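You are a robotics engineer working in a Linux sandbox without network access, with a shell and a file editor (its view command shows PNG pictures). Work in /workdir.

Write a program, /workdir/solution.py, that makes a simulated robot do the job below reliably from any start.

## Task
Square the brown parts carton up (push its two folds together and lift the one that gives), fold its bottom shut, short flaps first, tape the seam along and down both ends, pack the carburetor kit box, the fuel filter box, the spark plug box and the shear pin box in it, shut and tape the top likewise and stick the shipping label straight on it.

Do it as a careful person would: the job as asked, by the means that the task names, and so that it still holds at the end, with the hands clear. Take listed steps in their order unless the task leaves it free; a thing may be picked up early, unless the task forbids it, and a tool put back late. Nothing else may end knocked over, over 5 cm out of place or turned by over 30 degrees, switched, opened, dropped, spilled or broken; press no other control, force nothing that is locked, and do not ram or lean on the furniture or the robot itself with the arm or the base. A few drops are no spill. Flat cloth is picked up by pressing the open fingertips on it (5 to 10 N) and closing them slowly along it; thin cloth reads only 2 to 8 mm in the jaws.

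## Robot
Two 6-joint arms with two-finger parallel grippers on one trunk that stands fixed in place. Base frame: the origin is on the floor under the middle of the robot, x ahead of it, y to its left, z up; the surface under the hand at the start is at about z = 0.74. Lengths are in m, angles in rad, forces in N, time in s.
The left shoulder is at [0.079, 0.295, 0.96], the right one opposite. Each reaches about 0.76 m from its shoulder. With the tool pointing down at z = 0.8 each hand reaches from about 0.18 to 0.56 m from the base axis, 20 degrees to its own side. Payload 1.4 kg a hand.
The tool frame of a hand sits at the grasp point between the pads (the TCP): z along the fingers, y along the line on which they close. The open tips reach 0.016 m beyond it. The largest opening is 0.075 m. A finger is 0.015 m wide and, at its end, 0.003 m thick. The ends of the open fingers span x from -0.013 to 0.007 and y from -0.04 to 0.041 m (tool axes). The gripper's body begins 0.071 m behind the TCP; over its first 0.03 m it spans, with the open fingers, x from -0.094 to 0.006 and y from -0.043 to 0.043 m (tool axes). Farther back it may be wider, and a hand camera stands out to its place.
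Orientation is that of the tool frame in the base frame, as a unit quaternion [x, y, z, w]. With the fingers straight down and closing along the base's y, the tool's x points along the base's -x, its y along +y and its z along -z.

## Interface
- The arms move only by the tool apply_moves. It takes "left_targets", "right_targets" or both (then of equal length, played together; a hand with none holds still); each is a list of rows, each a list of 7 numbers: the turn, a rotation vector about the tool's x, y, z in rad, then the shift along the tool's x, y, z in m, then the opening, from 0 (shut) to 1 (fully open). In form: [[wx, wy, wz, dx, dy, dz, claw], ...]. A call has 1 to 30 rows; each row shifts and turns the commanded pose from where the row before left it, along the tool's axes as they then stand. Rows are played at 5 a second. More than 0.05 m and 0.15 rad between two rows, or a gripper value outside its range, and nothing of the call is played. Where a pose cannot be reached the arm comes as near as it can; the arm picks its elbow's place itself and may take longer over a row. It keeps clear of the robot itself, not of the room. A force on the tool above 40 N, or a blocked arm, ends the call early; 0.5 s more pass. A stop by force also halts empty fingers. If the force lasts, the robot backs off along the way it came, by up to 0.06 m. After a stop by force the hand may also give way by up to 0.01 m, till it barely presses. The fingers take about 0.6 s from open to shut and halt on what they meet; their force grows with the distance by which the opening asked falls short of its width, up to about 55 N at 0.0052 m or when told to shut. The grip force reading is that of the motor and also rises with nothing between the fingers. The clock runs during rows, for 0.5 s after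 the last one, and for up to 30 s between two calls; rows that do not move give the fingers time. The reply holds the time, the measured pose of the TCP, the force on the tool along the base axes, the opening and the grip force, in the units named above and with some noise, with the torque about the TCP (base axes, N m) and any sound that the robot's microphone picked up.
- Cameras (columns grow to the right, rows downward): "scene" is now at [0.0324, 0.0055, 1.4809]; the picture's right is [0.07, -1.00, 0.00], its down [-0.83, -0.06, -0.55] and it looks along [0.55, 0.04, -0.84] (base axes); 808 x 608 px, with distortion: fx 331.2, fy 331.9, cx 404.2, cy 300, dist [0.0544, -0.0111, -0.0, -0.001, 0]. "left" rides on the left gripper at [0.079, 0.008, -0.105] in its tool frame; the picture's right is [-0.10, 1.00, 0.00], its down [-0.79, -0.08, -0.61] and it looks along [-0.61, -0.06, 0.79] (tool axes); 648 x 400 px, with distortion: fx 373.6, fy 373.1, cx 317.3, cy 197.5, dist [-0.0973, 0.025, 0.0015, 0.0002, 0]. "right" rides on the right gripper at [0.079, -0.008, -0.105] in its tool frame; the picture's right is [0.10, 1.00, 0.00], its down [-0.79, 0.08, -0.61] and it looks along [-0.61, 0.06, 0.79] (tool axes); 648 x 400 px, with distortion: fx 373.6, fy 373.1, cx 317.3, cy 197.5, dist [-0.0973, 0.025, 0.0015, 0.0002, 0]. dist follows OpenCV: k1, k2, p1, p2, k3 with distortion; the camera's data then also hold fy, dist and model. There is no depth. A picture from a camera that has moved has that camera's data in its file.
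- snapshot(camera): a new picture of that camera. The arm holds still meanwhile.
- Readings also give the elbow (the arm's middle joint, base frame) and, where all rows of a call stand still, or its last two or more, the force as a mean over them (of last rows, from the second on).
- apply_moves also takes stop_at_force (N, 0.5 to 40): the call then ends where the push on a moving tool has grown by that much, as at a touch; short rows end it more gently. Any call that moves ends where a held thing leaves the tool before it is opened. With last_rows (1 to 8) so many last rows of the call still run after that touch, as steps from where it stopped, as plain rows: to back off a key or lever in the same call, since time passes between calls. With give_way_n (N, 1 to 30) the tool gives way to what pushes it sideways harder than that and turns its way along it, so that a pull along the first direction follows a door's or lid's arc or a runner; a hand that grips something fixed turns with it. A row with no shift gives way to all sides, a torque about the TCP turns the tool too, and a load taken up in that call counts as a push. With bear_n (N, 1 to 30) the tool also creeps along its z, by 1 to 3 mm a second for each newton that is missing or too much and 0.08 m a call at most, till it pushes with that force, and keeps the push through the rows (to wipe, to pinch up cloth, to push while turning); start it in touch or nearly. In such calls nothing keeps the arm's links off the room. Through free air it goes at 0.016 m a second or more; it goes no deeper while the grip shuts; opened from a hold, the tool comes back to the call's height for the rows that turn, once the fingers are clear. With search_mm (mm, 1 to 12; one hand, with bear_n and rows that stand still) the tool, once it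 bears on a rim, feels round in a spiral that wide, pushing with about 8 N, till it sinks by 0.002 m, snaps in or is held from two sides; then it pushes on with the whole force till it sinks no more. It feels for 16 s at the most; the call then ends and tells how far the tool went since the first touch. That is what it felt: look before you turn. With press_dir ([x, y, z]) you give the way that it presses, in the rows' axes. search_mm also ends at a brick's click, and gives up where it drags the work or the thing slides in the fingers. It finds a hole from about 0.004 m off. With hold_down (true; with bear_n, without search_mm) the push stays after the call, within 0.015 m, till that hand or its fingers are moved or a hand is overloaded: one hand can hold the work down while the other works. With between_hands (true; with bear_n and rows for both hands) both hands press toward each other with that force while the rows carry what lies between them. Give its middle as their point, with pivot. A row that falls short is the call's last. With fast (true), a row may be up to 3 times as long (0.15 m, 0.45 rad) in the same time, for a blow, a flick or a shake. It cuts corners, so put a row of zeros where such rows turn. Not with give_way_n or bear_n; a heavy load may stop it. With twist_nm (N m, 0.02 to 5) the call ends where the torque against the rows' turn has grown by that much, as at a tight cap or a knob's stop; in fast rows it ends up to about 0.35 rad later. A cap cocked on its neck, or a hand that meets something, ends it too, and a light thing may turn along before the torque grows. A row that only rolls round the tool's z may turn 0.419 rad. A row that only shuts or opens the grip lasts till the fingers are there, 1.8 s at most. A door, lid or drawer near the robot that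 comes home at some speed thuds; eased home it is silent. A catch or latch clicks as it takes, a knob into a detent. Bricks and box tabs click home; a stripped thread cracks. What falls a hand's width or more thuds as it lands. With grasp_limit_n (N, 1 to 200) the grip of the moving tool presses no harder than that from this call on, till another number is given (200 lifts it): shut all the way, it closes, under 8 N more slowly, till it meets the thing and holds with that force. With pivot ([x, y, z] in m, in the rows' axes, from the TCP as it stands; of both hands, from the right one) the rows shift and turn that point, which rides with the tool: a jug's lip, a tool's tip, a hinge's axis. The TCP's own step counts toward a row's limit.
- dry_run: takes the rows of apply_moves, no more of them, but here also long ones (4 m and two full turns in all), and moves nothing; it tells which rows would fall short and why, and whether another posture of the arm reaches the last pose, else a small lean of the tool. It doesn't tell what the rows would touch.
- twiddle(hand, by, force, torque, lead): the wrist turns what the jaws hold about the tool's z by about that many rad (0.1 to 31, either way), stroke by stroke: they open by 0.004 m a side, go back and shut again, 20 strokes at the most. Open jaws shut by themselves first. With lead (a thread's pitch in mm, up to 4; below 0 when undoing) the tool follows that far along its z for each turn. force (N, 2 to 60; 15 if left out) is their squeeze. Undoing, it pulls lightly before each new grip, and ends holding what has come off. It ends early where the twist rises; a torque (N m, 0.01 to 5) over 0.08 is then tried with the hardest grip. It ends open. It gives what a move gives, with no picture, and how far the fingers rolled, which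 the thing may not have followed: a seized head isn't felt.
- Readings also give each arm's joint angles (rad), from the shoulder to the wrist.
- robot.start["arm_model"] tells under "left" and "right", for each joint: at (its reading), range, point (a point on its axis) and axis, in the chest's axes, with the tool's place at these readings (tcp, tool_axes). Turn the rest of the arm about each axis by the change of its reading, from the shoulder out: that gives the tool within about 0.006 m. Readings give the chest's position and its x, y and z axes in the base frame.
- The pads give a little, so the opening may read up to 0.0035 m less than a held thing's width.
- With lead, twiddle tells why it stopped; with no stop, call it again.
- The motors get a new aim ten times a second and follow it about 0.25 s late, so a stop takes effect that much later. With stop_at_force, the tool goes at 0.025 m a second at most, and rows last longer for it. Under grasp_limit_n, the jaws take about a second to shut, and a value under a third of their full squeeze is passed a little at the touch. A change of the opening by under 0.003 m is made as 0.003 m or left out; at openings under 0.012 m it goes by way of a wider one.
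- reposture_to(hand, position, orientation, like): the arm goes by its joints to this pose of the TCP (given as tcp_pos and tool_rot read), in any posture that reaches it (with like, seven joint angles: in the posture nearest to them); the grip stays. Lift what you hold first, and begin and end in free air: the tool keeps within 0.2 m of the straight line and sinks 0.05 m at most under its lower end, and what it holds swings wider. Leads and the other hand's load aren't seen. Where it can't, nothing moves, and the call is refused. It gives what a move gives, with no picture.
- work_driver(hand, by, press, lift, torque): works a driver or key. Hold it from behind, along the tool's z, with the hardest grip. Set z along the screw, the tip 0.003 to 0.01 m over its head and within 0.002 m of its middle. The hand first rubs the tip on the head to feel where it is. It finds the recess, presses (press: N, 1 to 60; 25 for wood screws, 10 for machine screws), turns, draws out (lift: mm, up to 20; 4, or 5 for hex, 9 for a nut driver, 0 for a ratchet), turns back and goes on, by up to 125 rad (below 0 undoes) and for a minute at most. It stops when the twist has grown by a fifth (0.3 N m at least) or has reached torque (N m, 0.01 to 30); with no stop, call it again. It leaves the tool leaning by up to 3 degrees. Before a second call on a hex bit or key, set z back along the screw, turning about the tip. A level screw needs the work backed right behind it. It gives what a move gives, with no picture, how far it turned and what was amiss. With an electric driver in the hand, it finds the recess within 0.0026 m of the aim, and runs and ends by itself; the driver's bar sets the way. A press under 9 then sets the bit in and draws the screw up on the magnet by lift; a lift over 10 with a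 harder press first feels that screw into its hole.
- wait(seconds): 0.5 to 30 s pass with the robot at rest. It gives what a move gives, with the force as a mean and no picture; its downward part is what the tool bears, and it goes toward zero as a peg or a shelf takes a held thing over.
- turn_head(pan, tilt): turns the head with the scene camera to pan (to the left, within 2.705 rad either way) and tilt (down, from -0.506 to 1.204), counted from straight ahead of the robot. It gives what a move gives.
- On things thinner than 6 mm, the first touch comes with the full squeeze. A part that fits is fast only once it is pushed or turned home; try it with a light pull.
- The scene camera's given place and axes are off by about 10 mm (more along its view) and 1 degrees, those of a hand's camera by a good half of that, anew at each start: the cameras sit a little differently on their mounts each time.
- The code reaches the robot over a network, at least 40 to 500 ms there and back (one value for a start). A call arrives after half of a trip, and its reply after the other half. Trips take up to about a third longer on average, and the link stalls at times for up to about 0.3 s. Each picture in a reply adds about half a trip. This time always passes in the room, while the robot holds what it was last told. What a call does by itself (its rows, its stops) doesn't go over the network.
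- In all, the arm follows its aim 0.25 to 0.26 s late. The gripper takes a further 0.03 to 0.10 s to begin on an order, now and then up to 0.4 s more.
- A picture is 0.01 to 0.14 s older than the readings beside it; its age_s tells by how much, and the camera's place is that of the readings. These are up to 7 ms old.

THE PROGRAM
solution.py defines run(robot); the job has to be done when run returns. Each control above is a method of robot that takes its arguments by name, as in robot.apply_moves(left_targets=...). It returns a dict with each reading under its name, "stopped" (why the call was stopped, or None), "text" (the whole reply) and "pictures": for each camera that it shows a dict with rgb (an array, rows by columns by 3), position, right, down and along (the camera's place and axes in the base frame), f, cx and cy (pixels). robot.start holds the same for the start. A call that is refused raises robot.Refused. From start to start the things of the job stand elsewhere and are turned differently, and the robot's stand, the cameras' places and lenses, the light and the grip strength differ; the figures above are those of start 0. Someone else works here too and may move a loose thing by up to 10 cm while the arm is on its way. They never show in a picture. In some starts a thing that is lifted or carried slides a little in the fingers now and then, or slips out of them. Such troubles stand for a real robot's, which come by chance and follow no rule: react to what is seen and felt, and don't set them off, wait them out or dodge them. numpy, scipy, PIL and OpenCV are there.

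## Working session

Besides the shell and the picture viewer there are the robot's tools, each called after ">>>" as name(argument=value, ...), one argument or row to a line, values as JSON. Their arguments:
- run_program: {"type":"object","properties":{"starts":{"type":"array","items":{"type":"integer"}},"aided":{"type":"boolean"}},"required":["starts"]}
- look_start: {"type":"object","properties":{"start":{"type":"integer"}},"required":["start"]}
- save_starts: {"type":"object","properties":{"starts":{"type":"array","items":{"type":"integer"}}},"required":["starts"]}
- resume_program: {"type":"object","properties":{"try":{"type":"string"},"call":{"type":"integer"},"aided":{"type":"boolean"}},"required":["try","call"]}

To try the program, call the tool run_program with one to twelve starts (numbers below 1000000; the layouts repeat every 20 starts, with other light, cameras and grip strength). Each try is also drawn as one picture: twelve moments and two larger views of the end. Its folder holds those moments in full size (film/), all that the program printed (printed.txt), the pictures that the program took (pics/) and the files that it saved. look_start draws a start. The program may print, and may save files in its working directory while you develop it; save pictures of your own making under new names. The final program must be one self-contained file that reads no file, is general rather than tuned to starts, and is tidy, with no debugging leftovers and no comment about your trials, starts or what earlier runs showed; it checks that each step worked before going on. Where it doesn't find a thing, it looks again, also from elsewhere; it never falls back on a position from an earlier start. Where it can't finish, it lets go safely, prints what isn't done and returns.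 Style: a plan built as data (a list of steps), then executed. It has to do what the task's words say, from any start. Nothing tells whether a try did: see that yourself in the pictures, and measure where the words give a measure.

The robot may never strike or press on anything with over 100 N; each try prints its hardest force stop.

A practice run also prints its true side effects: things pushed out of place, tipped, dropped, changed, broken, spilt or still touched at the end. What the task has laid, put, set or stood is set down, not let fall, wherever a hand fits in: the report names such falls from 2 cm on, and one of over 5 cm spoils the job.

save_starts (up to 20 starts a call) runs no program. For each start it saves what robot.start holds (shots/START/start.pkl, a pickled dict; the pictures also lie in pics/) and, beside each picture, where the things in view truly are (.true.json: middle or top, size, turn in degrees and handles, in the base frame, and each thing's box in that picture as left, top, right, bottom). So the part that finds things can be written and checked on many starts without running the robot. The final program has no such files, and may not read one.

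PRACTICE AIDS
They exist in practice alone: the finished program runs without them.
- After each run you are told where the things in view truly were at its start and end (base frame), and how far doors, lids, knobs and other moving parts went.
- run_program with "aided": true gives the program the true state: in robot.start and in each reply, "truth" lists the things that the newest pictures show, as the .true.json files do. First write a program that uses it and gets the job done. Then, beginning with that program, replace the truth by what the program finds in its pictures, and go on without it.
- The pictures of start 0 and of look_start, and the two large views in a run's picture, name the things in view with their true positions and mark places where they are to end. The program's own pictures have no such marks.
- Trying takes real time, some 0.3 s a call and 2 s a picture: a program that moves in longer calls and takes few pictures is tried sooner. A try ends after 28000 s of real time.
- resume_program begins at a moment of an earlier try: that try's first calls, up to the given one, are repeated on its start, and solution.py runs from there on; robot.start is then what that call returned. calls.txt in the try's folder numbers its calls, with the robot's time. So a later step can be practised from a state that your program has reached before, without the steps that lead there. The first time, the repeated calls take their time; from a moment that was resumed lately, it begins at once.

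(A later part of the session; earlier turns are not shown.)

```bash
cd /workdir; dev/lg 081_start16 16 16 170 | awk '/== 17/{exit}{print}' | head -24; dev/lg 081_start9 16 16 170 | head -22 | tail -20
```

```text
### 081_start16
== 16 spread the short top flaps (call 394, t 728)
#395 look scene >carton [412,-43] -34.9 -2.3 [-4.3,9.5,5.3,-2.7] 99 (err [-3,-12] -1 true 0,1,1,2)
#396 L 339,9,958 e-5,4,2 o75
#397 R 474,-93,953 e-4,-3,-3 o0 | btf0
#398 L 349,1,925 e30,-22,31 o75 R 501,-88,922 e-8,19,20 o0 | C[422,-28,869]y148t90 >felt [-20.7,-6.3] [85,77] ((4 0) (4 0)) [0,0,0]
#399 L 339,4,926 e38,-33,40 o75 R 515,-128,884 e-2,2,-5 o0 | C[415,-26,874]y148t90 >felt [-14.4,34.7] [83,47] ((4 -25) (4 -25)) [0,0,0]
#400 L 334,9,927 e36,-31,40 o75 R 510,-128,880 e-1,1,2 o0 | C[410,-23,878]y148t90 >felt [-9.3,32.4] [83,41] ((4 -25) (4 -22)) [0,0,0]
#401 L 329,12,927 e35,-31,41 o75 R 516,-131,881 e-2,1,0 o0 | C[407,-22,880]y148t90 >felt [-5.5,38.9] [82,46] ((4 -25) (4 -13)) [0,0,0]
#402 L 306,28,923 e22,-23,40 o75 R 520,-131,881 e-2,2,0 o0 | C[388,-8,892]y148t89 >felt [15.0,41.6] [81,48] ((5 -25) (4 -9)) [0,0,0]
#403 L 269,57,912 e-2,-5,38 o75 R 527,-139,868 e-2,1,0 o0 | C[355,13,903]y148t89 >felt [45.1,61.6] [95,48] ((5 -25) (4 -7)) [0,0,0]
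#404 L 278,58,864 e7,-3,9 o75 R 525,-141,853 e-3,1,2 o0 | C[386,0,849]y-116t87 >felt [72.8,79.9] [63,43] ((5 -25) (4 -5)) [0,0,0]
#406 look scene
#407 L 323,19,954 e-1,1,-2 o75 R 498,-105,944 e-1,0,-11 o0 | C[391,-1,848]y-124t88
#408 L 257,503,1028 e-3,2,-3 o75
#409 R 265,-500,1031 e5,-1,2 o75
#410 look scene >carton [433,-39] -33.1 -2.1 [8.0,14.0,-5.5,4.8] 99 (err [42,-38] -89 true 1,1,1,2)
print: Trying to spread the short top flaps: the near flap does not stay out of the way.
TROUBLE 16 Trouble('the near flap does not stay out of the way')
@ spread_short_flaps:2076 < carry_out:2335
#411 look scene
#412 L 254,503,1026 e-3,1,-1 o75
#413 R 264,-499,1031 e0,1,0 o75
== 16 spread the short top flaps (call 414, t 767)
#415 look scene >carton [409,-49] -34.5 1.1 [7.3,3.8,6.0,-3.4] 99 (err [3,1] 0 true 1,0,2,2)
#416 L 338,0,958 e-3,2,2 o74 | rbf0
#417 R 474,-99,953 e-2,-3,-2 o0 | rbf90 bbf0 fbf0
#418 L 325,10,894 e12,-8,3 o74 R 492,-110,894 e-13,5,-6 o0 | C[397,-53,799]y-38t92 ltf-10 rtf-8 >felt [-4.9,-5.3] [49,49] ((4 0) (4 0)) [0,0,0]
#419 L 316,17,891 e25,-18,3 o74 R 497,-113,892 e-27,15,-13 o0 | C[399,-54,798]y-38t92 ltf-20 rtf-12 >felt [8.4,1.7] [46,46] ((4 1) (4 1)) [0,0,0]
#420 L 314,19,891 e31,-23,5 o74 R 498,-115,889 e-30,17,-14 o0 | C[398,-54,798]y-38t91 ltf-24 rtf-14 >felt [12.2,4.4] [46,44] ((4 5) (4 4)) [0,0,0]
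#421 L 300,27,890 e27,-23,9 o74 R 505,-120,891 e-32,18,-17 o0 | C[405,-59,798]y-38t92 ltf-45 >felt [30.0,14.7] [52,48] ((5 9) (5 11)) [0,0,0]
#422 L 262,59,866 e2,-1,-1 o74 R 539,-145,900 e-7,2,0 o0 | C[446,-90,798]y-38t91 bbf90 ltf-23 rtf-2 lbf0 >felt [74.8,44.9] [78,77] ((5 7) (5 13)) [0,0,0]
#423 L 274,45,855 e0,-2,-1 o74 R 522,-149,850 e-2,2,1 o0 | C[446,-93,798]y-37t92 >felt [80.2,83.8] [59,43] ((5 -21) (5 -14)) [0,0,0]
#424 wait | C[446,-94,798]y-37t92
#425 look scene | fbf88
#426 L 319,10,952 e-2,-1,-3 o74 R 495,-112,948 e-3,-2,-8 o0
#427 L 263,500,1030 e3,0,0 o74
#428 R 266,-503,1030 e5,-3,0 o75
#429 look scene >carton [448,-92] -36.4 1.4 [-22.4,1.3,5.3,-2.9] 99 (err [2,1] 1 true -23,-2,1,1)
TROUBLE 17 Trouble('the carburetor kit box is not where it was')
@ see_box:1988 < grip_box:2007 < pack:2087 < carry_out:2335
TROUBLE 17 Trouble('the carburetor kit box is not where it was')
@ see_box:1988 < grip_box:2007 < pack:2087 < carry_out:2335
TROUBLE 17 Trouble('the carburetor kit box is not where it was')
```

```bash
cd /workdir; ls; wc -l src/*.py; cat solution.py; cat src/10_geometry.py src/20_arm.py
```

```text
__pycache__
build
dev
pics
runs
shots
solution.py
src
start0
   148 src/10_geometry.py
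   194 src/20_arm.py
   193 src/30_camera.py
   182 src/40_body.py
   398 src/50_things.py
   140 src/60_job.py
   227 src/62_square.py
   129 src/64_flaps.py
   236 src/66_tape.py
    77 src/68_turn.py
   190 src/70_pack.py
   140 src/72_label.py
    99 src/90_plan.py
  2353 total
import sys; sys.path.insert(0,'/workdir/dev'); import harness
def run(robot): harness.run(robot)
"""Square a flat carton, shut and tape its bottom, pack four boxes, shut and tape its top, label it.

The job is the list PLAN at the end of this file. Lengths are in m, forces in N and angles in
degrees, except for joint angles, which are in rad. All places are in the robot's base frame.
"""
import math
import re
from collections import Counter
from dataclasses import astuple, dataclass, field, replace
from functools import partial

import cv2
import numpy as np
from scipy.linalg import block_diag
from scipy.ndimage import binary_closing, binary_dilation, binary_erosion, binary_fill_holes
from scipy.optimize import minimize
from scipy.spatial.transform import Rotation


class Trouble(Exception):
    """A step did not go as it should."""


# ---------------------------------------------------------------------------------------------
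# Geometry
# ---------------------------------------------------------------------------------------------

X, Y, Z = np.eye(3)
NOTHING = np.zeros(3)
TABLE = .74


def vec(*values):
    return np.array(values, float)


def size(v):
    return float(np.linalg.norm(v))


def unit(v):
    return v / size(v)


def sin(angle):
    return math.sin(math.radians(angle))


def cos(angle):
    return math.cos(math.radians(angle))


def atan(y, x):
    return math.degrees(math.atan2(y, x))


def heading(v):
    return atan(v[1], v[0])


def level(angle):
    """The level direction with this heading."""
    return vec(cos(angle), sin(angle), 0)


def nearest(angle, target, period=360):
    """The angle that is equivalent to this one and nearest to the target."""
    return (angle - target + period / 2) % period - period / 2 + target


def at_height(point, z):
    return vec(point[0], point[1], z)


def from_rotvec(w):
    return cv2.Rodrigues(np.asarray(w, float))[0]


def to_rotvec(matrix):
    return Rotation.from_matrix(matrix).as_rotvec()


def spin(axis, angle):
    return from_rotvec(axis * math.radians(angle))


def blend(first, second, share):
    """The orientation part way from the first to the second."""
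    return first @ from_rotvec(to_rotvec(first.T @ second) * share)


def frame(z, x):
    """Axes with this z, and with x as near to the given one as it can be."""
    z = unit(z)
    x = unit(x - z * (x @ z))
    return np.c_[x, np.cross(z, x), z]


def tool(bearing, tilt, roll=0):
    """A hand that leans from straight down toward a bearing; at roll 0 its camera is behind."""
    return spin(Z, bearing) @ spin(Y, -tilt) @ frame(-Z, -X) @ spin(Z, roll)


def tool_along(value, table):
    """The hand for a value between those of a table {value: (bearing, tilt, roll)}."""
    return tool(*[np.interp(value, list(table), column) for column in zip(*table.values())])


@dataclass
class Block:
    """A cuboid."""
    middle: np.ndarray
    axes: np.ndarray
    half: np.ndarray

    def corners(self):
        signs = np.array([(i, j, k) for i in (-1, 1) for j in (-1, 1) for k in (-1, 1)])
        return self.middle + (signs * self.half) @ self.axes.T

    def grown(self, margin):
        return replace(self, half=self.half + margin)

    def gap(self, balls):
        """The least distance to balls, which are rows of x, y, z and radius."""
        beyond = np.abs((balls[:, :3] - self.middle) @ self.axes) - self.half
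        outside = np.linalg.norm(np.maximum(beyond, 0), axis=1)
        return float((outside + np.minimum(beyond.max(1), 0) - balls[:, 3]).min())

    def floor_gap(self, other):
        """The distance between the outlines of two upright blocks, as seen from above."""
        a, b = self.corners(), other.corners()
        sides = np.c_[self.axes[:, :2], other.axes[:, :2]]
        a, b = a @ sides, b @ sides
        return float(np.maximum(a.min(0) - b.max(0), b.min(0) - a.max(0)).max())


def upright(place, bearing, length, width, height, foot=TABLE):
    return Block(at_height(place, foot + height / 2), spin(Z, bearing), vec(length, width, height) / 2)


def ball_row(start, end, radius, count):
    return np.c_[np.linspace(start, end, count), np.full(count, radius)]


def ball_gap(a, b):
    return float((np.linalg.norm(a[:, None, :3] - b[None, :, :3], axis=2) - a[:, None, 3] - b[:, 3]).min())


# ---------------------------------------------------------------------------------------------
# The arms
# ---------------------------------------------------------------------------------------------

LOW = vec(-2.583, -1.536, .3, -1.536, .035, -2.059)
HIGH = vec(3.019, 2.059, 3.054, 1.536, 3.107, 2.059)
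STIFFNESS = vec(80, 80, 80, 10, 10, 10)      # N m / rad, of the motors
FLEX = vec(.001, .0012, .0003, .013, .009, .013)   # rad / N m, behind the motors
MOST_YIELD = .094       # a hand that stays much farther behind its command counts as blocked
FLANGE = np.array([[0., 0, 1], [0, 1, 0], [-1, 0, 0]])
WIDEST = .075
TIP = vec(0, 0, .016)
FINGER_BALLS = 14
BASE_PLATE = Block(vec(0, 0, .835), np.eye(3), vec(.16, .44, .015))


def chain(side, q):
    """The TCP, the tool's axes, and a point on and the axis of each joint (side 1 is left)."""
    axes = (-side * Z, Y, Y, Y, side * Z, -side * X)
    zeros = (0, 0, math.pi / 2, 0, math.pi / 2, 0)
    links = ((.02, 0, 0), (0, 0, .264), (.245, 0, .06), (.074, 0, 0), (0, 0, 0), (.1663, 0, -.044))
    point, turn, points, hinges = vec(.06, side * .3, .96), np.eye(3), [], []
    for angle, axis, zero, link in zip(q, axes, zeros, links):
        points.append(point)
        hinges.append(turn @ axis)
        turn = turn @ from_rotvec(axis * (angle - zero))
        point = point + turn @ link
    return point, turn @ FLANGE, np.array(points), np.array(hinges)


def solve_joints(side, point, turn):
    """The joints for a pose, regardless of their ranges. Beyond its reach the arm is stretched."""
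    wrist = point - turn @ vec(.044, 0, .1663) - vec(.06, side * .3, .96)
    swing = math.atan2(wrist[1], wrist[0])
    hand = from_rotvec(-swing * Z) @ turn @ FLANGE.T
    sway, pitch = math.asin(np.clip(hand[1, 0], -1, 1)), math.atan2(-hand[2, 0], hand[0, 0])
    rest = from_rotvec(-sway * Z) @ from_rotvec(-pitch * Y) @ hand
    out = math.hypot(wrist[0], wrist[1]) - .02 - .074 * math.cos(pitch)
    up = wrist[2] + .074 * math.sin(pitch)
    upper, fore = .264, math.hypot(.245, .06)
    span = (out ** 2 + up ** 2 - upper ** 2 - fore ** 2) / (2 * upper * fore)
    bend = math.acos(np.clip(span, -1, 1))
    shoulder = math.atan2(out, up) - math.atan2(fore * math.sin(bend), upper + fore * math.cos(bend))
    elbow = bend + math.atan2(.06, .245)
    nod = nearest(pitch - shoulder - elbow + math.pi / 2, 0, 2 * math.pi)
    return vec(-side * swing, shoulder, elbow - max(0, span - 1), nod, math.pi / 2 + side * sway,
               -side * math.atan2(rest[2, 1], rest[1, 1]))


def leeway(q):
    """How far the joints are from the ends of their ranges."""
    return float(min((q - LOW).min(), (HIGH - q).min()))


def weight_torque(side, q):
    """What the arm's own weight exerts on each joint."""
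    point, turn, joints, hinges = chain(side, q)
    masses = ((1., (joints[1] + joints[2]) / 2), (.9, (joints[2] + joints[3]) / 2),
              (.4, (joints[3] + joints[4]) / 2), (.35, joints[4]), (.55, point - turn @ vec(.04, 0, .09)))
    torque = np.zeros(6)
    for n, (mass, middle) in enumerate(masses, 2):
        torque[:n] += (np.cross(middle - joints[:n], -9.81 * mass * Z) * hinges[:n]).sum(1)
    return torque


def hand_balls(opening):
    """Balls that fill a hand, in the tool frame; those of the fingers come first."""
    finger = ((0, .003, .009, .007), (-.008, .005, -.006, .011), (-.004, .007, -.026, .011),
              (-.026, .008, -.026, .014), (-.008, .011, -.05, .015), (-.04, .011, -.048, .016),
              (-.076, .012, -.055, .017))
    balls = [(x, s * (opening / 2 + y), z, r) for x, y, z, r in finger for s in (-1, 1)]
    balls += [(x, y, -.086, .024) for x in (-.072, -.016) for y in (-.022, .022)]
    balls += [(-.044, 0, -.115, .032), (-.044, 0, -.155, .032), (.02, 0, -.108, .011),
              (.055, 0, -.12, .011), (.088, 0, -.12, .019)]
    return np.array(balls)


def arm_balls(side, q, opening, load=None):
    """Balls that fill an arm and its load. The last seven are the upper arm."""
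    point, turn, joints, hinges = chain(side, q)
    hand = hand_balls(opening) if load is None else np.r_[hand_balls(opening), load]
    motor = side * hinges[4]
    crook = joints[2] - np.cross(hinges[2], unit(joints[3] - joints[2])) * .055
    return np.r_[np.c_[point + hand[:, :3] @ turn.T, hand[:, 3]],
                 ball_row(joints[4], joints[4] + motor * .055, .032, 3),
                 ball_row(joints[3], joints[4] + motor * .04, .032, 3),
                 ball_row(joints[3], crook, .036, 8), ball_row(joints[2], joints[1], .042, 7)]


def body_gap(balls):
    """How much nearer an arm may come to the robot's base plate, the arms' feet and the head's mast."""
    lower = balls[:-7]
    feet = np.c_[lower[:, 0] - .06, np.abs(lower[:, 1]) - .3, np.maximum(lower[:, 2] - .96, 0)]
    return min(BASE_PLATE.gap(lower) - .011, (np.linalg.norm(feet, axis=1) - lower[:, 3]).min() - .068,
               (np.hypot(balls[:, 0] + .04, balls[:, 1]) - balls[:, 3]).min() - .036)


@dataclass
class Goal:
    """The tool's point `at` is to rest at `place` and exert `push` (and `twist`) there."""
    place: np.ndarray
    turn: np.ndarray
    grip: float = None
    push: np.ndarray = field(default_factory=NOTHING.copy)
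    at: np.ndarray = field(default_factory=TIP.copy)
    twist: np.ndarray = field(default_factory=NOTHING.copy)

    def joints(self, side):
        return solve_joints(side, self.place - self.turn @ self.at, self.turn)

    def shifted(self, step, **changes):
        return replace(self, place=self.place + step, **changes)


class Arm:
    """One arm: its readings, its commanded pose, and how both differ from where it truly is."""

    def __init__(self, name, side):
        self.name, self.side = name, side
        self.offset, self.flex = np.zeros(6), FLEX.copy()
        self.reading = self.opening = self.aim = None
        self.grip = 1.
        self.aim_known = True
        self.load = None       # balls that fill what the hand holds, in the tool frame
        self.put_back = None   # a function that sets down what the hand holds

    def read(self, reply):
        self.reading = np.delete(reply[self.name + '_joint angles'], 2)
        self.opening = reply[self.name + '_opening']

    def relax(self, reply):
        """Take the measured pose as the commanded one, as the robot does at a stop."""
        self.aim = (np.array(reply[self.name + '_tcp_pos']),
                    Rotation.from_quat(reply[self.name + '_tool_rot']).as_matrix())

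    def aim_joints(self):
        return solve_joints(self.side, *self.aim)

    def torque(self):
        return STIFFNESS * (self.aim_joints() - self.reading)

    def joints(self):
        return self.reading + self.offset + self.flex * (weight_torque(self.side, self.reading) - self.torque())

    def turn(self):
        return chain(self.side, self.joints())[1]

    def point(self, at=TIP):
        point, turn = chain(self.side, self.joints())[:2]
        return point + turn @ at

    def here(self, at=TIP, **changes):
        return Goal(self.point(at), self.turn(), at=at, **changes)

    def balls(self, q=None):
        return arm_balls(self.side, self.joints() if q is None else q, self.opening, self.load)

    def comfort(self, goal, blocks=()):
        """The least of the joints' leeway at a goal and ten times the arm's clearance there."""
        q, opening = goal.joints(self.side), WIDEST * (self.grip if goal.grip is None else goal.grip)
        balls, asked = arm_balls(self.side, q, opening), self.asked(goal, q)
        above = (balls[FINGER_BALLS:, 2] - balls[FINGER_BALLS:, 3]).min() - TABLE
        beside = body_gap(arm_balls(self.side, asked, opening)) + .012
        return min(leeway(q), leeway(asked) + .1, 10 * min(above, beside, *(block.gap(balls) for block in blocks)))

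    def ease(self, goal, wanted=.2):
        """The goal, with the hand leaned outward as far as it takes to give the joints some leeway."""
        if leeway(goal.joints(self.side)) >= wanted:
            return goal
        outward = tool(heading(goal.place - vec(.06, self.side * .3, 0)), 70)[:, 2]
        axis = unit(np.cross(goal.turn[:, 2], outward))
        leaned = [replace(goal, turn=spin(axis, angle) @ goal.turn) for angle in range(0, 42, 2)]
        return max(leaned, key=lambda each: min(wanted, leeway(each.joints(self.side))))

    def asked(self, goal, q):
        """The joints to ask for, so that the soft arm rests at q and exerts a goal's force."""
        point, _, joints, hinges = chain(self.side, q)
        torque = np.cross(hinges, goal.place - joints) @ goal.push + hinges @ goal.twist
        if torque.any():
            torque = torque / max(1, size(chain(self.side, q + torque / STIFFNESS)[0] - point) / MOST_YIELD)
        return q - self.offset - self.flex * (weight_torque(self.side, q) - torque) + torque / STIFFNESS

    def command(self, goal):
        """The joints to ask for a goal, within what the robot allows."""
        q = self.ease(goal, .04).joints(self.side)
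        if leeway(q) < -.15:
            raise Trouble(f'the {self.name} hand cannot reach there')
        q = self.asked(goal, q)
        if goal.push.any() and size(goal.place - self.point(goal.at)) < .025:
            lead = size(chain(self.side, q)[0] - chain(self.side, self.reading)[0])
            q = self.reading + (q - self.reading) / max(1, lead / (MOST_YIELD + .004))
        return np.clip(q, LOW + .005, HIGH - .005)
```

```bash
cd /workdir; cat src/40_body.py src/60_job.py src/90_plan.py
```

```text
# ---------------------------------------------------------------------------------------------
# Moving and looking
# ---------------------------------------------------------------------------------------------

class Body:
    """The robot, commanded in true places."""

    def __init__(self, robot):
        self.robot = robot
        self.left, self.right = self.arms = Arm('left', 1), Arm('right', -1)
        self.errors = {side: Calibration.USUAL[part] for side, part in Calibration.PART.items()}
        self.heard = ''
        for arm in self.arms:
            arm.read(robot.start)
            arm.relax(robot.start)

    def call(self, name, **arguments):
        try:
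            reply = getattr(self.robot, name)(**arguments)
        except self.robot.Refused as refusal:
            raise Trouble(f'the robot refused a move ({refusal})') from refusal
        if 'left_tcp_pos' in reply:
            for arm in self.arms:
                arm.read(reply)
        self.heard += ''.join(line for line in reply['text'].splitlines() if 'heard' in line)
        return reply

    def other(self, arm):
        return self.right if arm is self.left else self.left

    def wait(self, seconds):
        self.call('wait', seconds=seconds)

    def calibrate(self, errors):
        self.errors = errors
        for arm in self.arms:
            arm.offset, arm.flex = errors[arm.side][6:12], errors[arm.side][12:18]

    def look(self, arm=None):
        """A picture from the head, or from a hand."""
        camera = arm.name if arm else 'scene'
        view = View(self.call('snapshot', camera=camera)['pictures'][camera], arm)
        view.place, view.axes = view.pose(self.errors[view.side])
        view.robot = np.concatenate([each.balls()[:FINGER_BALLS if each is arm else None] for each in self.arms])
        return view

    def play(self, tracks, **options):
        """Send {arm: [(TCP, axes, grip), ...]} as rows."""
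        count = max(map(len, tracks.values()))
        tracks = {arm: [(*arm.aim, arm.grip), *track, *track[-1:] * (count - len(track))] for arm, track in tracks.items()}
        for start in range(0, count, 30):
            parts = {arm: track[start:start + 31] for arm, track in tracks.items()}
            reply = self.call('apply_moves', **options, **{arm.name + '_targets': as_rows(part) for arm, part in parts.items()})
            shortfalls = re.findall(r'(left|right) hand out of reach.*row (\d+).*short by ([\d.]+) m', reply['text'])
            for arm, part in parts.items():
                row = min((int(row) for _, row, _ in shortfalls), default=len(part) - 1)
                (old_point, old_turn, _), (point, turn, arm.grip) = part[row - 1:row + 1]
                short = sum(float(short) for name, _, short in shortfalls if name == arm.name)
                share = max(0, 1 - short / max(1e-6, size(point - old_point)))
                arm.aim = old_point + (point - old_point) * share, blend(old_turn, turn, share)
                if reply['stopped']:
                    arm.relax(reply)
                if reply['stopped'] or shortfalls:
                    arm.aim_known = False
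            if reply['stopped']:
                raise Trouble(f'a move ended early ({reply["stopped"]})')
            if shortfalls and any(size(track[-1][0] - arm.aim[0]) > .015 for arm, track in tracks.items()):
                raise Trouble(f'the {shortfalls[0][0]} hand falls short of its goal')
            if shortfalls:
                break

    def reset_aim(self, arm):
        """In free air, give a hand its commanded pose anew, as it is only roughly known after a stop."""
        if not arm.aim_known:
            self.call('reposture_to', hand=arm.name, position=arm.aim[0].tolist(),
                      orientation=Rotation.from_matrix(arm.aim[1]).as_quat().tolist(),
                      like=np.insert(arm.aim_joints(), 2, 0).tolist())
            arm.aim_known = True

    def move(self, goals, step=.03, swing=.12, **options):
        """Take the hands along straight lines through {arm: [goal, ...]}, in step with each other."""
        tracks = {arm: [(*arm.aim, arm.grip)] for arm in goals}
        for k in range(max(map(len, goals.values()))):
            ends, rows = {}, 1
            for arm, track in tracks.items():
                goal = goals[arm][min(k, len(goals[arm]) - 1)]
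                point, turn = chain(arm.side, arm.command(goal))[:2]
                ends[arm] = point, turn, track[-1][2] if goal.grip is None else goal.grip
                rows = max(rows, math.ceil(size(point - track[-1][0]) / step),
                           math.ceil(size(to_rotvec(track[-1][1].T @ turn)) / swing))
            for arm, (point, turn, grip) in ends.items():
                old_point, old_turn, _ = tracks[arm][-1]
                tracks[arm] += [(old_point + (point - old_point) * share, blend(old_turn, turn, share), grip)
                                for share in np.arange(1, rows + 1) / rows]
        self.play({arm: track[1:] for arm, track in tracks.items()}, **options)

    def go(self, arm, *goals, **options):
        self.move({arm: list(goals)}, **options)

    def set_grip(self, arm, grip, **options):
        self.play({arm: [(*arm.aim, grip)] * 3}, **options)

    def release(self, arm, grip):
        arm.load = arm.put_back = None
        self.set_grip(arm, grip)

    def travel(self, arm, goal, blocks=(), step=.04):
        """Take a hand through free air to a goal, by its joints and clear of everything."""
        end = arm.command(arm.ease(goal))
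        grip = arm.grip if goal.grip is None else goal.grip
        route = find_route(arm, arm.aim_joints(), end, self.other(arm).balls(), blocks)
        track = []
        for a, b in zip(route, route[1:]):
            for rows in range(1, 200):
                poses = [chain(arm.side, q)[:2] for q in np.linspace(a, b, rows + 1)]
                if all(size(p[0] - q[0]) < step and np.trace(p[1].T @ q[1]) > 1 + 2 * math.cos(3.5 * step)
                       for p, q in zip(poses, poses[1:])):
                    break
            track += [(*pose, grip) for pose in poses[1:]]
        self.play({arm: track})

    def creep(self, arm, *goals):
        """Go from goal to goal and make up for the joints' friction; returns what that adds."""
        trim = NOTHING
        for goal in goals:
            self.go(arm, goal.shifted(trim), step=.01)
            miss = goal.place - arm.point(goal.at)
            trim = (trim + .5 * miss).clip(-.012, .012)
            note('miss', miss)  #DEV
        return trim


def as_rows(track):
    return [[*map(float, to_rotvec(old_turn.T @ turn)), *map(float, (point - old_point) @ old_turn), float(grip)]
            for (old_point, old_turn, _), (point, turn, grip) in zip(track, track[1:])]


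def clearance(balls, other, blocks):
    """How far an arm is from the table, the robot, the other arm and the blocks."""
    return min((balls[:, 2] - balls[:, 3]).min() - TABLE, body_gap(balls) + .015, ball_gap(balls, other) - .015,
               *(block.gap(balls) for block in blocks), 1)


def find_route(arm, start, end, other, blocks):
    """Joint waypoints from start to end that keep clear, or as clear as the two ends are."""
    def room(q):
        return clearance(arm.balls(q + arm.offset), other, blocks)

    ends = [(q, room(q)) for q in (start, end)]

    def shortfall(route):
        worst = 0
        for a, b in zip(route, route[1:]):
            for q in np.linspace(a, b, 3 + int(np.abs(b - a).max() / .08))[1:]:
                needed = min(.03, *(gap + .08 * max(0, np.abs(q - near).max() - .1) - .003 for near, gap in ends))
                worst = max(worst, needed - room(q))
                if worst > best[0]:
                    return worst
        return worst

    def lifted(q, rise):
        point, turn = chain(arm.side, q)[:2]
        return np.clip(solve_joints(arm.side, point + Z * rise, turn), LOW + .03, HIGH - .03)

    routes = [[start, end]]
    for rise in (.05, .1, .16, .23):
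        routes += [[start, lifted((start + end) / 2, rise), end], [start, lifted(start, rise), end],
                   [start, lifted(end, rise), end], [start, lifted(start, rise), lifted(end, rise), end]]
    chance = np.random.default_rng(0)
    for _ in range(60):
        via = np.clip(lifted((start + end) / 2, .12) + chance.normal(0, .35, 6), LOW + .1, HIGH - .1)
        routes.append([start, lifted(start, .07), via, lifted(end, .07), end])
    best = (.02, None)
    for route in routes:
        best = min(best, (shortfall(route), route), key=lambda pair: pair[0])
        if best[0] <= 0:
            break
    if best[1] is None:
        raise Trouble(f'the {arm.name} hand finds no free way')
    return best[1]


# ---------------------------------------------------------------------------------------------
# The scene
# ---------------------------------------------------------------------------------------------

PARK = {side: Goal(vec(.26, side * .5, 1.03), tool(side * 30, 25), 1) for side in (1, -1)}
SURVEY = [(.24, -.26, .92, 80, 65, 95), (.48, -.28, .97, 50, 15, -50), (.41, -.12, .94, 10, 60, -110),
          (.38, -.36, .94, 10, 70, -20), (.37, -.17, .92, 10, 70, 15), (.28, .10, .91, 15, 70, 55),
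          (.42, -.04, .95, -35, 70, -60), (.49, -.01, 1.04, 85, 60, 85)]
LOOKOUTS = [(0, 1.), (-.5, 1.15), (.5, 1.15), (-.9, 1.15), (.9, 1.15)]      # the head's pan and tilt
UNSEEN = [upright(vec(.55, 0), 0, .6, 1.4, .09), upright(vec(.75, 0), 0, .3, 1.4, .4)]
POSES = {'working': (vec(.41, -.04, TABLE), -35), 'turning': (vec(.42, 0, TABLE), 0), 'labelling': (vec(.44, .04, TABLE), 10)}


class Job:
    """What is known about the things on the table."""

    def __init__(self, body):
        self.body = body
        self.flat, self.carton = FlatCarton(), None
        self.gun, self.label, self.boxes = Gun(), Label(), boxes()
        self.gun_home = self.gun_spot = self.label_grip = self.leaflet = self.first_view = self.view = None
        self.poses = POSES          # the carton's places and bearings
        self.clutter = False        # the brown pixels of the leaflet, as the head sees it

    def blocks(self, *without):
        """Blocks that fill the things which a hand must keep clear of."""
        things = [self.carton or self.flat, self.gun, *(box for box in self.boxes if not box.packed)]
        blocks = [thing.block() for thing in things if thing.place is not None and thing not in without]
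        if self.label.place is not None and self.label not in without:
            blocks += [self.label.feeder(), self.label.block()]
        return blocks + [self.leaflet or UNSEEN[1]]

    def travel(self, arm, goal, *without):
        self.body.travel(arm, goal, self.blocks(*without))

    def park(self, *arms):
        for arm in arms or self.body.arms:
            if size(arm.point() - PARK[arm.side].place) > .02:
                self.travel(arm, PARK[arm.side])
            self.body.reset_aim(arm)

    def find(self, *things):
        """Find things with the head's camera; if need be, to the sides and past a stretched arm."""
        body, missing = self.body, list(things)
        for attempt, (pan, tilt) in enumerate(LOOKOUTS):
            if attempt:
                body.call('turn_head', pan=pan, tilt=tilt)
            if abs(pan) > .5:
                arm = body.left if pan > 0 else body.right
                self.travel(arm, Goal(vec(.56, arm.side * .27, 1.1), tool(0, 70)))
            view = body.look()
            if abs(pan) > .5:
                self.park(arm)
            for thing in list(missing):
                fit = thing.find(view, [self.gun.block()] if thing in self.boxes and self.gun.place is not None else [])
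                note('find', thing.name, fit and (thing.place, float(thing.bearing), round(fit.quality * 100), round(fit.seen * 100)))  #DEV
                if fit:
                    missing.remove(thing)
            if not missing:
                break
        if attempt:
            body.call('turn_head', pan=0, tilt=1.)
        if missing:
            raise Trouble(f'the {missing[0].name} is not to be seen')

    def confirm(self, thing):
        """Look past the waiting hands whether a thing is still where it was."""
        seen = replace(thing)
        fit = seen.find(self.body.look())
        note('confirm', thing.name, fit and (seen.middle - thing.middle, float(seen.bearing - thing.bearing), round(fit.quality * 100), round(fit.seen * 100)))  #DEV
        if fit and size(seen.middle - thing.middle) > .015:
            raise Trouble(f'the {thing.name} has been moved')

    def on_table(self, block):
        """Whether the head saw the grey table top under this block, where nothing was in the way."""
        view = self.first_view
        spots = [block.middle + block.axes @ (block.half * (i, j, -1)) for i in (-1, 0, 1) for j in (-1, 0, 1)]
        u, v = view.pixels(spots).round().astype(int).clip(0, np.array(view.rgb.shape[1::-1]) - 1).T
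        return view.table[v, u].all()

    def see_carton(self, flaps=None):
        """Find the standing carton, whose flaps should be at these angles."""
        carton = self.carton
        if flaps is not None:
            carton.flaps = np.array(flaps, float)
        self.view = self.body.look()
        fit = carton.find(self.view, [self.gun.block()] if self.body.right.load is None else [], self.clutter)
        note('carton', carton.place[:2], float(carton.bearing), float(carton.shear), carton.flaps, round(fit.quality * 100), DEV.carton_error(carton))  #DEV
        if fit.quality < .85:
            raise Trouble('the carton does not stand as it should')
        return carton


def poses_beside(label, right):
    """The carton's poses, moved left as far as the gun and the right hand need to clear the label's feeder."""
    def shifted(name, room, turn=0):
        place, bearing = POSES[name]
        poses = [(place + Y * shift, bearing + turn * shift) for shift in np.arange(0, .061, .01)]
        return max(poses, key=lambda pose: min(.03, room(*pose)))

    def gun_room(place, bearing):
        zones = upright(place, bearing, .24, .17, .1), upright(place + level(bearing) * .13, bearing, .1, .07, .1)
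        return min(zone.floor_gap(label.feeder()) for zone in zones)

    def hand_room(height, pitch, place, bearing):
        hand = arm_balls(right.side, palm(right, at_height(place, height), bearing, pitch).joints(right.side), WIDEST)
        return min(label.feeder().gap(hand), label.block().gap(hand)) - .005

    return {'working': shifted('working', gun_room, 100), 'turning': shifted('turning', partial(hand_room, .8, -17)),
            'labelling': shifted('labelling', partial(hand_room, .82, 16))}


def survey(job):
    """Look round with all cameras, calibrate them and the arms, and find everything."""
    body, views = job.body, []
    for arm in body.arms:
        body.travel(arm, PARK[arm.side], UNSEEN)
    for pan, tilt in ((.4, .9), (-.4, .9), (0, .7), (0, 1.)):
        body.call('turn_head', pan=pan, tilt=tilt)
        views.append(body.look())
    for arm in body.arms:
        for x, y, z, bearing, tilt, roll in SURVEY:
            flip = -arm.side
            body.travel(arm, Goal(vec(x, flip * y, z), tool(flip * bearing, tilt, flip * roll)), UNSEEN)
            body.wait(.5)
            views.append(body.look(arm))
        body.travel(arm, PARK[arm.side], UNSEEN)
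    calibration = Calibration(views)
    body.calibrate(calibration.result())
    job.leaflet = find_leaflet(calibration.points[calibration.sure_marks()])
    job.find(job.gun, job.flat, job.label, *job.boxes)
    job.poses = poses_beside(job.label, body.right)
    view, flat = body.look(), job.flat.block()
    brown = (tinted(view, BROWN) > 0) & ~hidden(view, [flat.grown(.015)])
    _, saturation, brightness = cv2.split(balanced(view))
    things = hidden(view, [block.grown(.015) for block in job.blocks()[:-1]])
    view.table, job.first_view = binary_closing((saturation < .2) & (brightness > .5) | things, iterations=2), view
    job.clutter = binary_dilation(brown & hidden(view, [job.leaflet or UNSEEN[1]]))


# ---------------------------------------------------------------------------------------------
# The plan
# ---------------------------------------------------------------------------------------------

@dataclass
class Step:
    """After trouble in a step, the job is taken up again `back` steps earlier."""
    what: str
    do: callable
    arguments: tuple = ()
    back: int = 0


def shutting(end, bend):
    return [Step(f'fold the short {end} flaps', fold_short_flaps, (bend,)),
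            Step(f'fold the long {end} flaps', fold_long_flaps, back=1)]


def taping(end):
    return [Step(f'take the tape gun for the {end}', take_gun), Step(f'tape the {end}', tape, back=1),
            Step(f'lay the gun down and check the {end} tape', put_gun, back=2)]


PLAN = [
    Step('look round', survey),
    Step('move the boxes out of the way', clear_work_area),
    Step('raise a flap of the flat carton', raise_flap),
    Step('take the carton by that flap', pinch_flap, back=1),
    Step('square the carton', unfold, back=2),
    Step('stand it bottom up', stand_up, back=3),
    *shutting('bottom', 140),
    Step('turn the tape gun round', turn_gun),
    *taping('bottom'),
    Step('bring the carton to the middle', shift_carton, ('turning',)),
    Step('tip it on its end', quarter_turn),
    Step('tip it upright', quarter_turn),
    Step('bring it back for packing', shift_carton, ('working',)),
    Step('spread the short top flaps', spread_short_flaps),
    *[Step(f'pack the {box.name}', pack, (number,)) for number, box in enumerate(boxes())],
    *shutting('top', 130),
    *taping('top'),
    Step('put the tape gun back', return_gun),
    Step('turn the carton for the label', shift_carton, ('labelling',)),
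    Step('take the label', take_label),
    Step('lay the label on the carton', lay_label, back=1),
    Step('press the label on', press_label),
]
ATTEMPTS = 3


def withdraw(job, arm):
    """Stop pushing and lift a hand off the work."""
    if arm.load is not None and arm.opening < .01:
        arm.load = arm.put_back = None
    here = arm.here()
    rises = [rise for rise in (.03, .08) if here.place[2] + rise < 1.02]
    job.body.go(arm, here, *[arm.ease(here.shifted(Z * rise), .1) for rise in rises], step=.02)
    job.body.reset_aim(arm)


def set_aside(job, arm):
    if arm.put_back:
        arm.put_back()
    job.park(arm)


def let_go(job):
    """Set down what the hands hold and take them out of the way; the empty hand goes first."""
    for action in (withdraw, set_aside):
        for arm in sorted(job.body.arms, key=lambda arm: bool(arm.put_back)):
            try:
                action(job, arm)
            except Trouble as trouble:
                print(f'While letting go: {trouble}.')


def carry_out(job, number, troubles):
    """Do a step; returns the number of the next one, or None if the job cannot go on."""
    step = PLAN[number]
    try:
        step.do(job, *step.arguments)
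        return number + 1
    except Trouble as trouble:
        print(f'Trying to {step.what}: {trouble}.')
        DEV.trouble(trouble)  #DEV
    let_go(job)
    troubles[number] += 1
    if troubles[number] < ATTEMPTS:
        return number - step.back
    print('Not done:', '; '.join(step.what for step in PLAN[number:]) + '.')
    return None


def run(robot):
    job, troubles, number = Job(Body(robot)), Counter(), 0
    while number is not None and number < len(PLAN):
        number = carry_out(job, number, troubles)
    if number is not None:
        print('The carton is packed, taped and labelled.')
```

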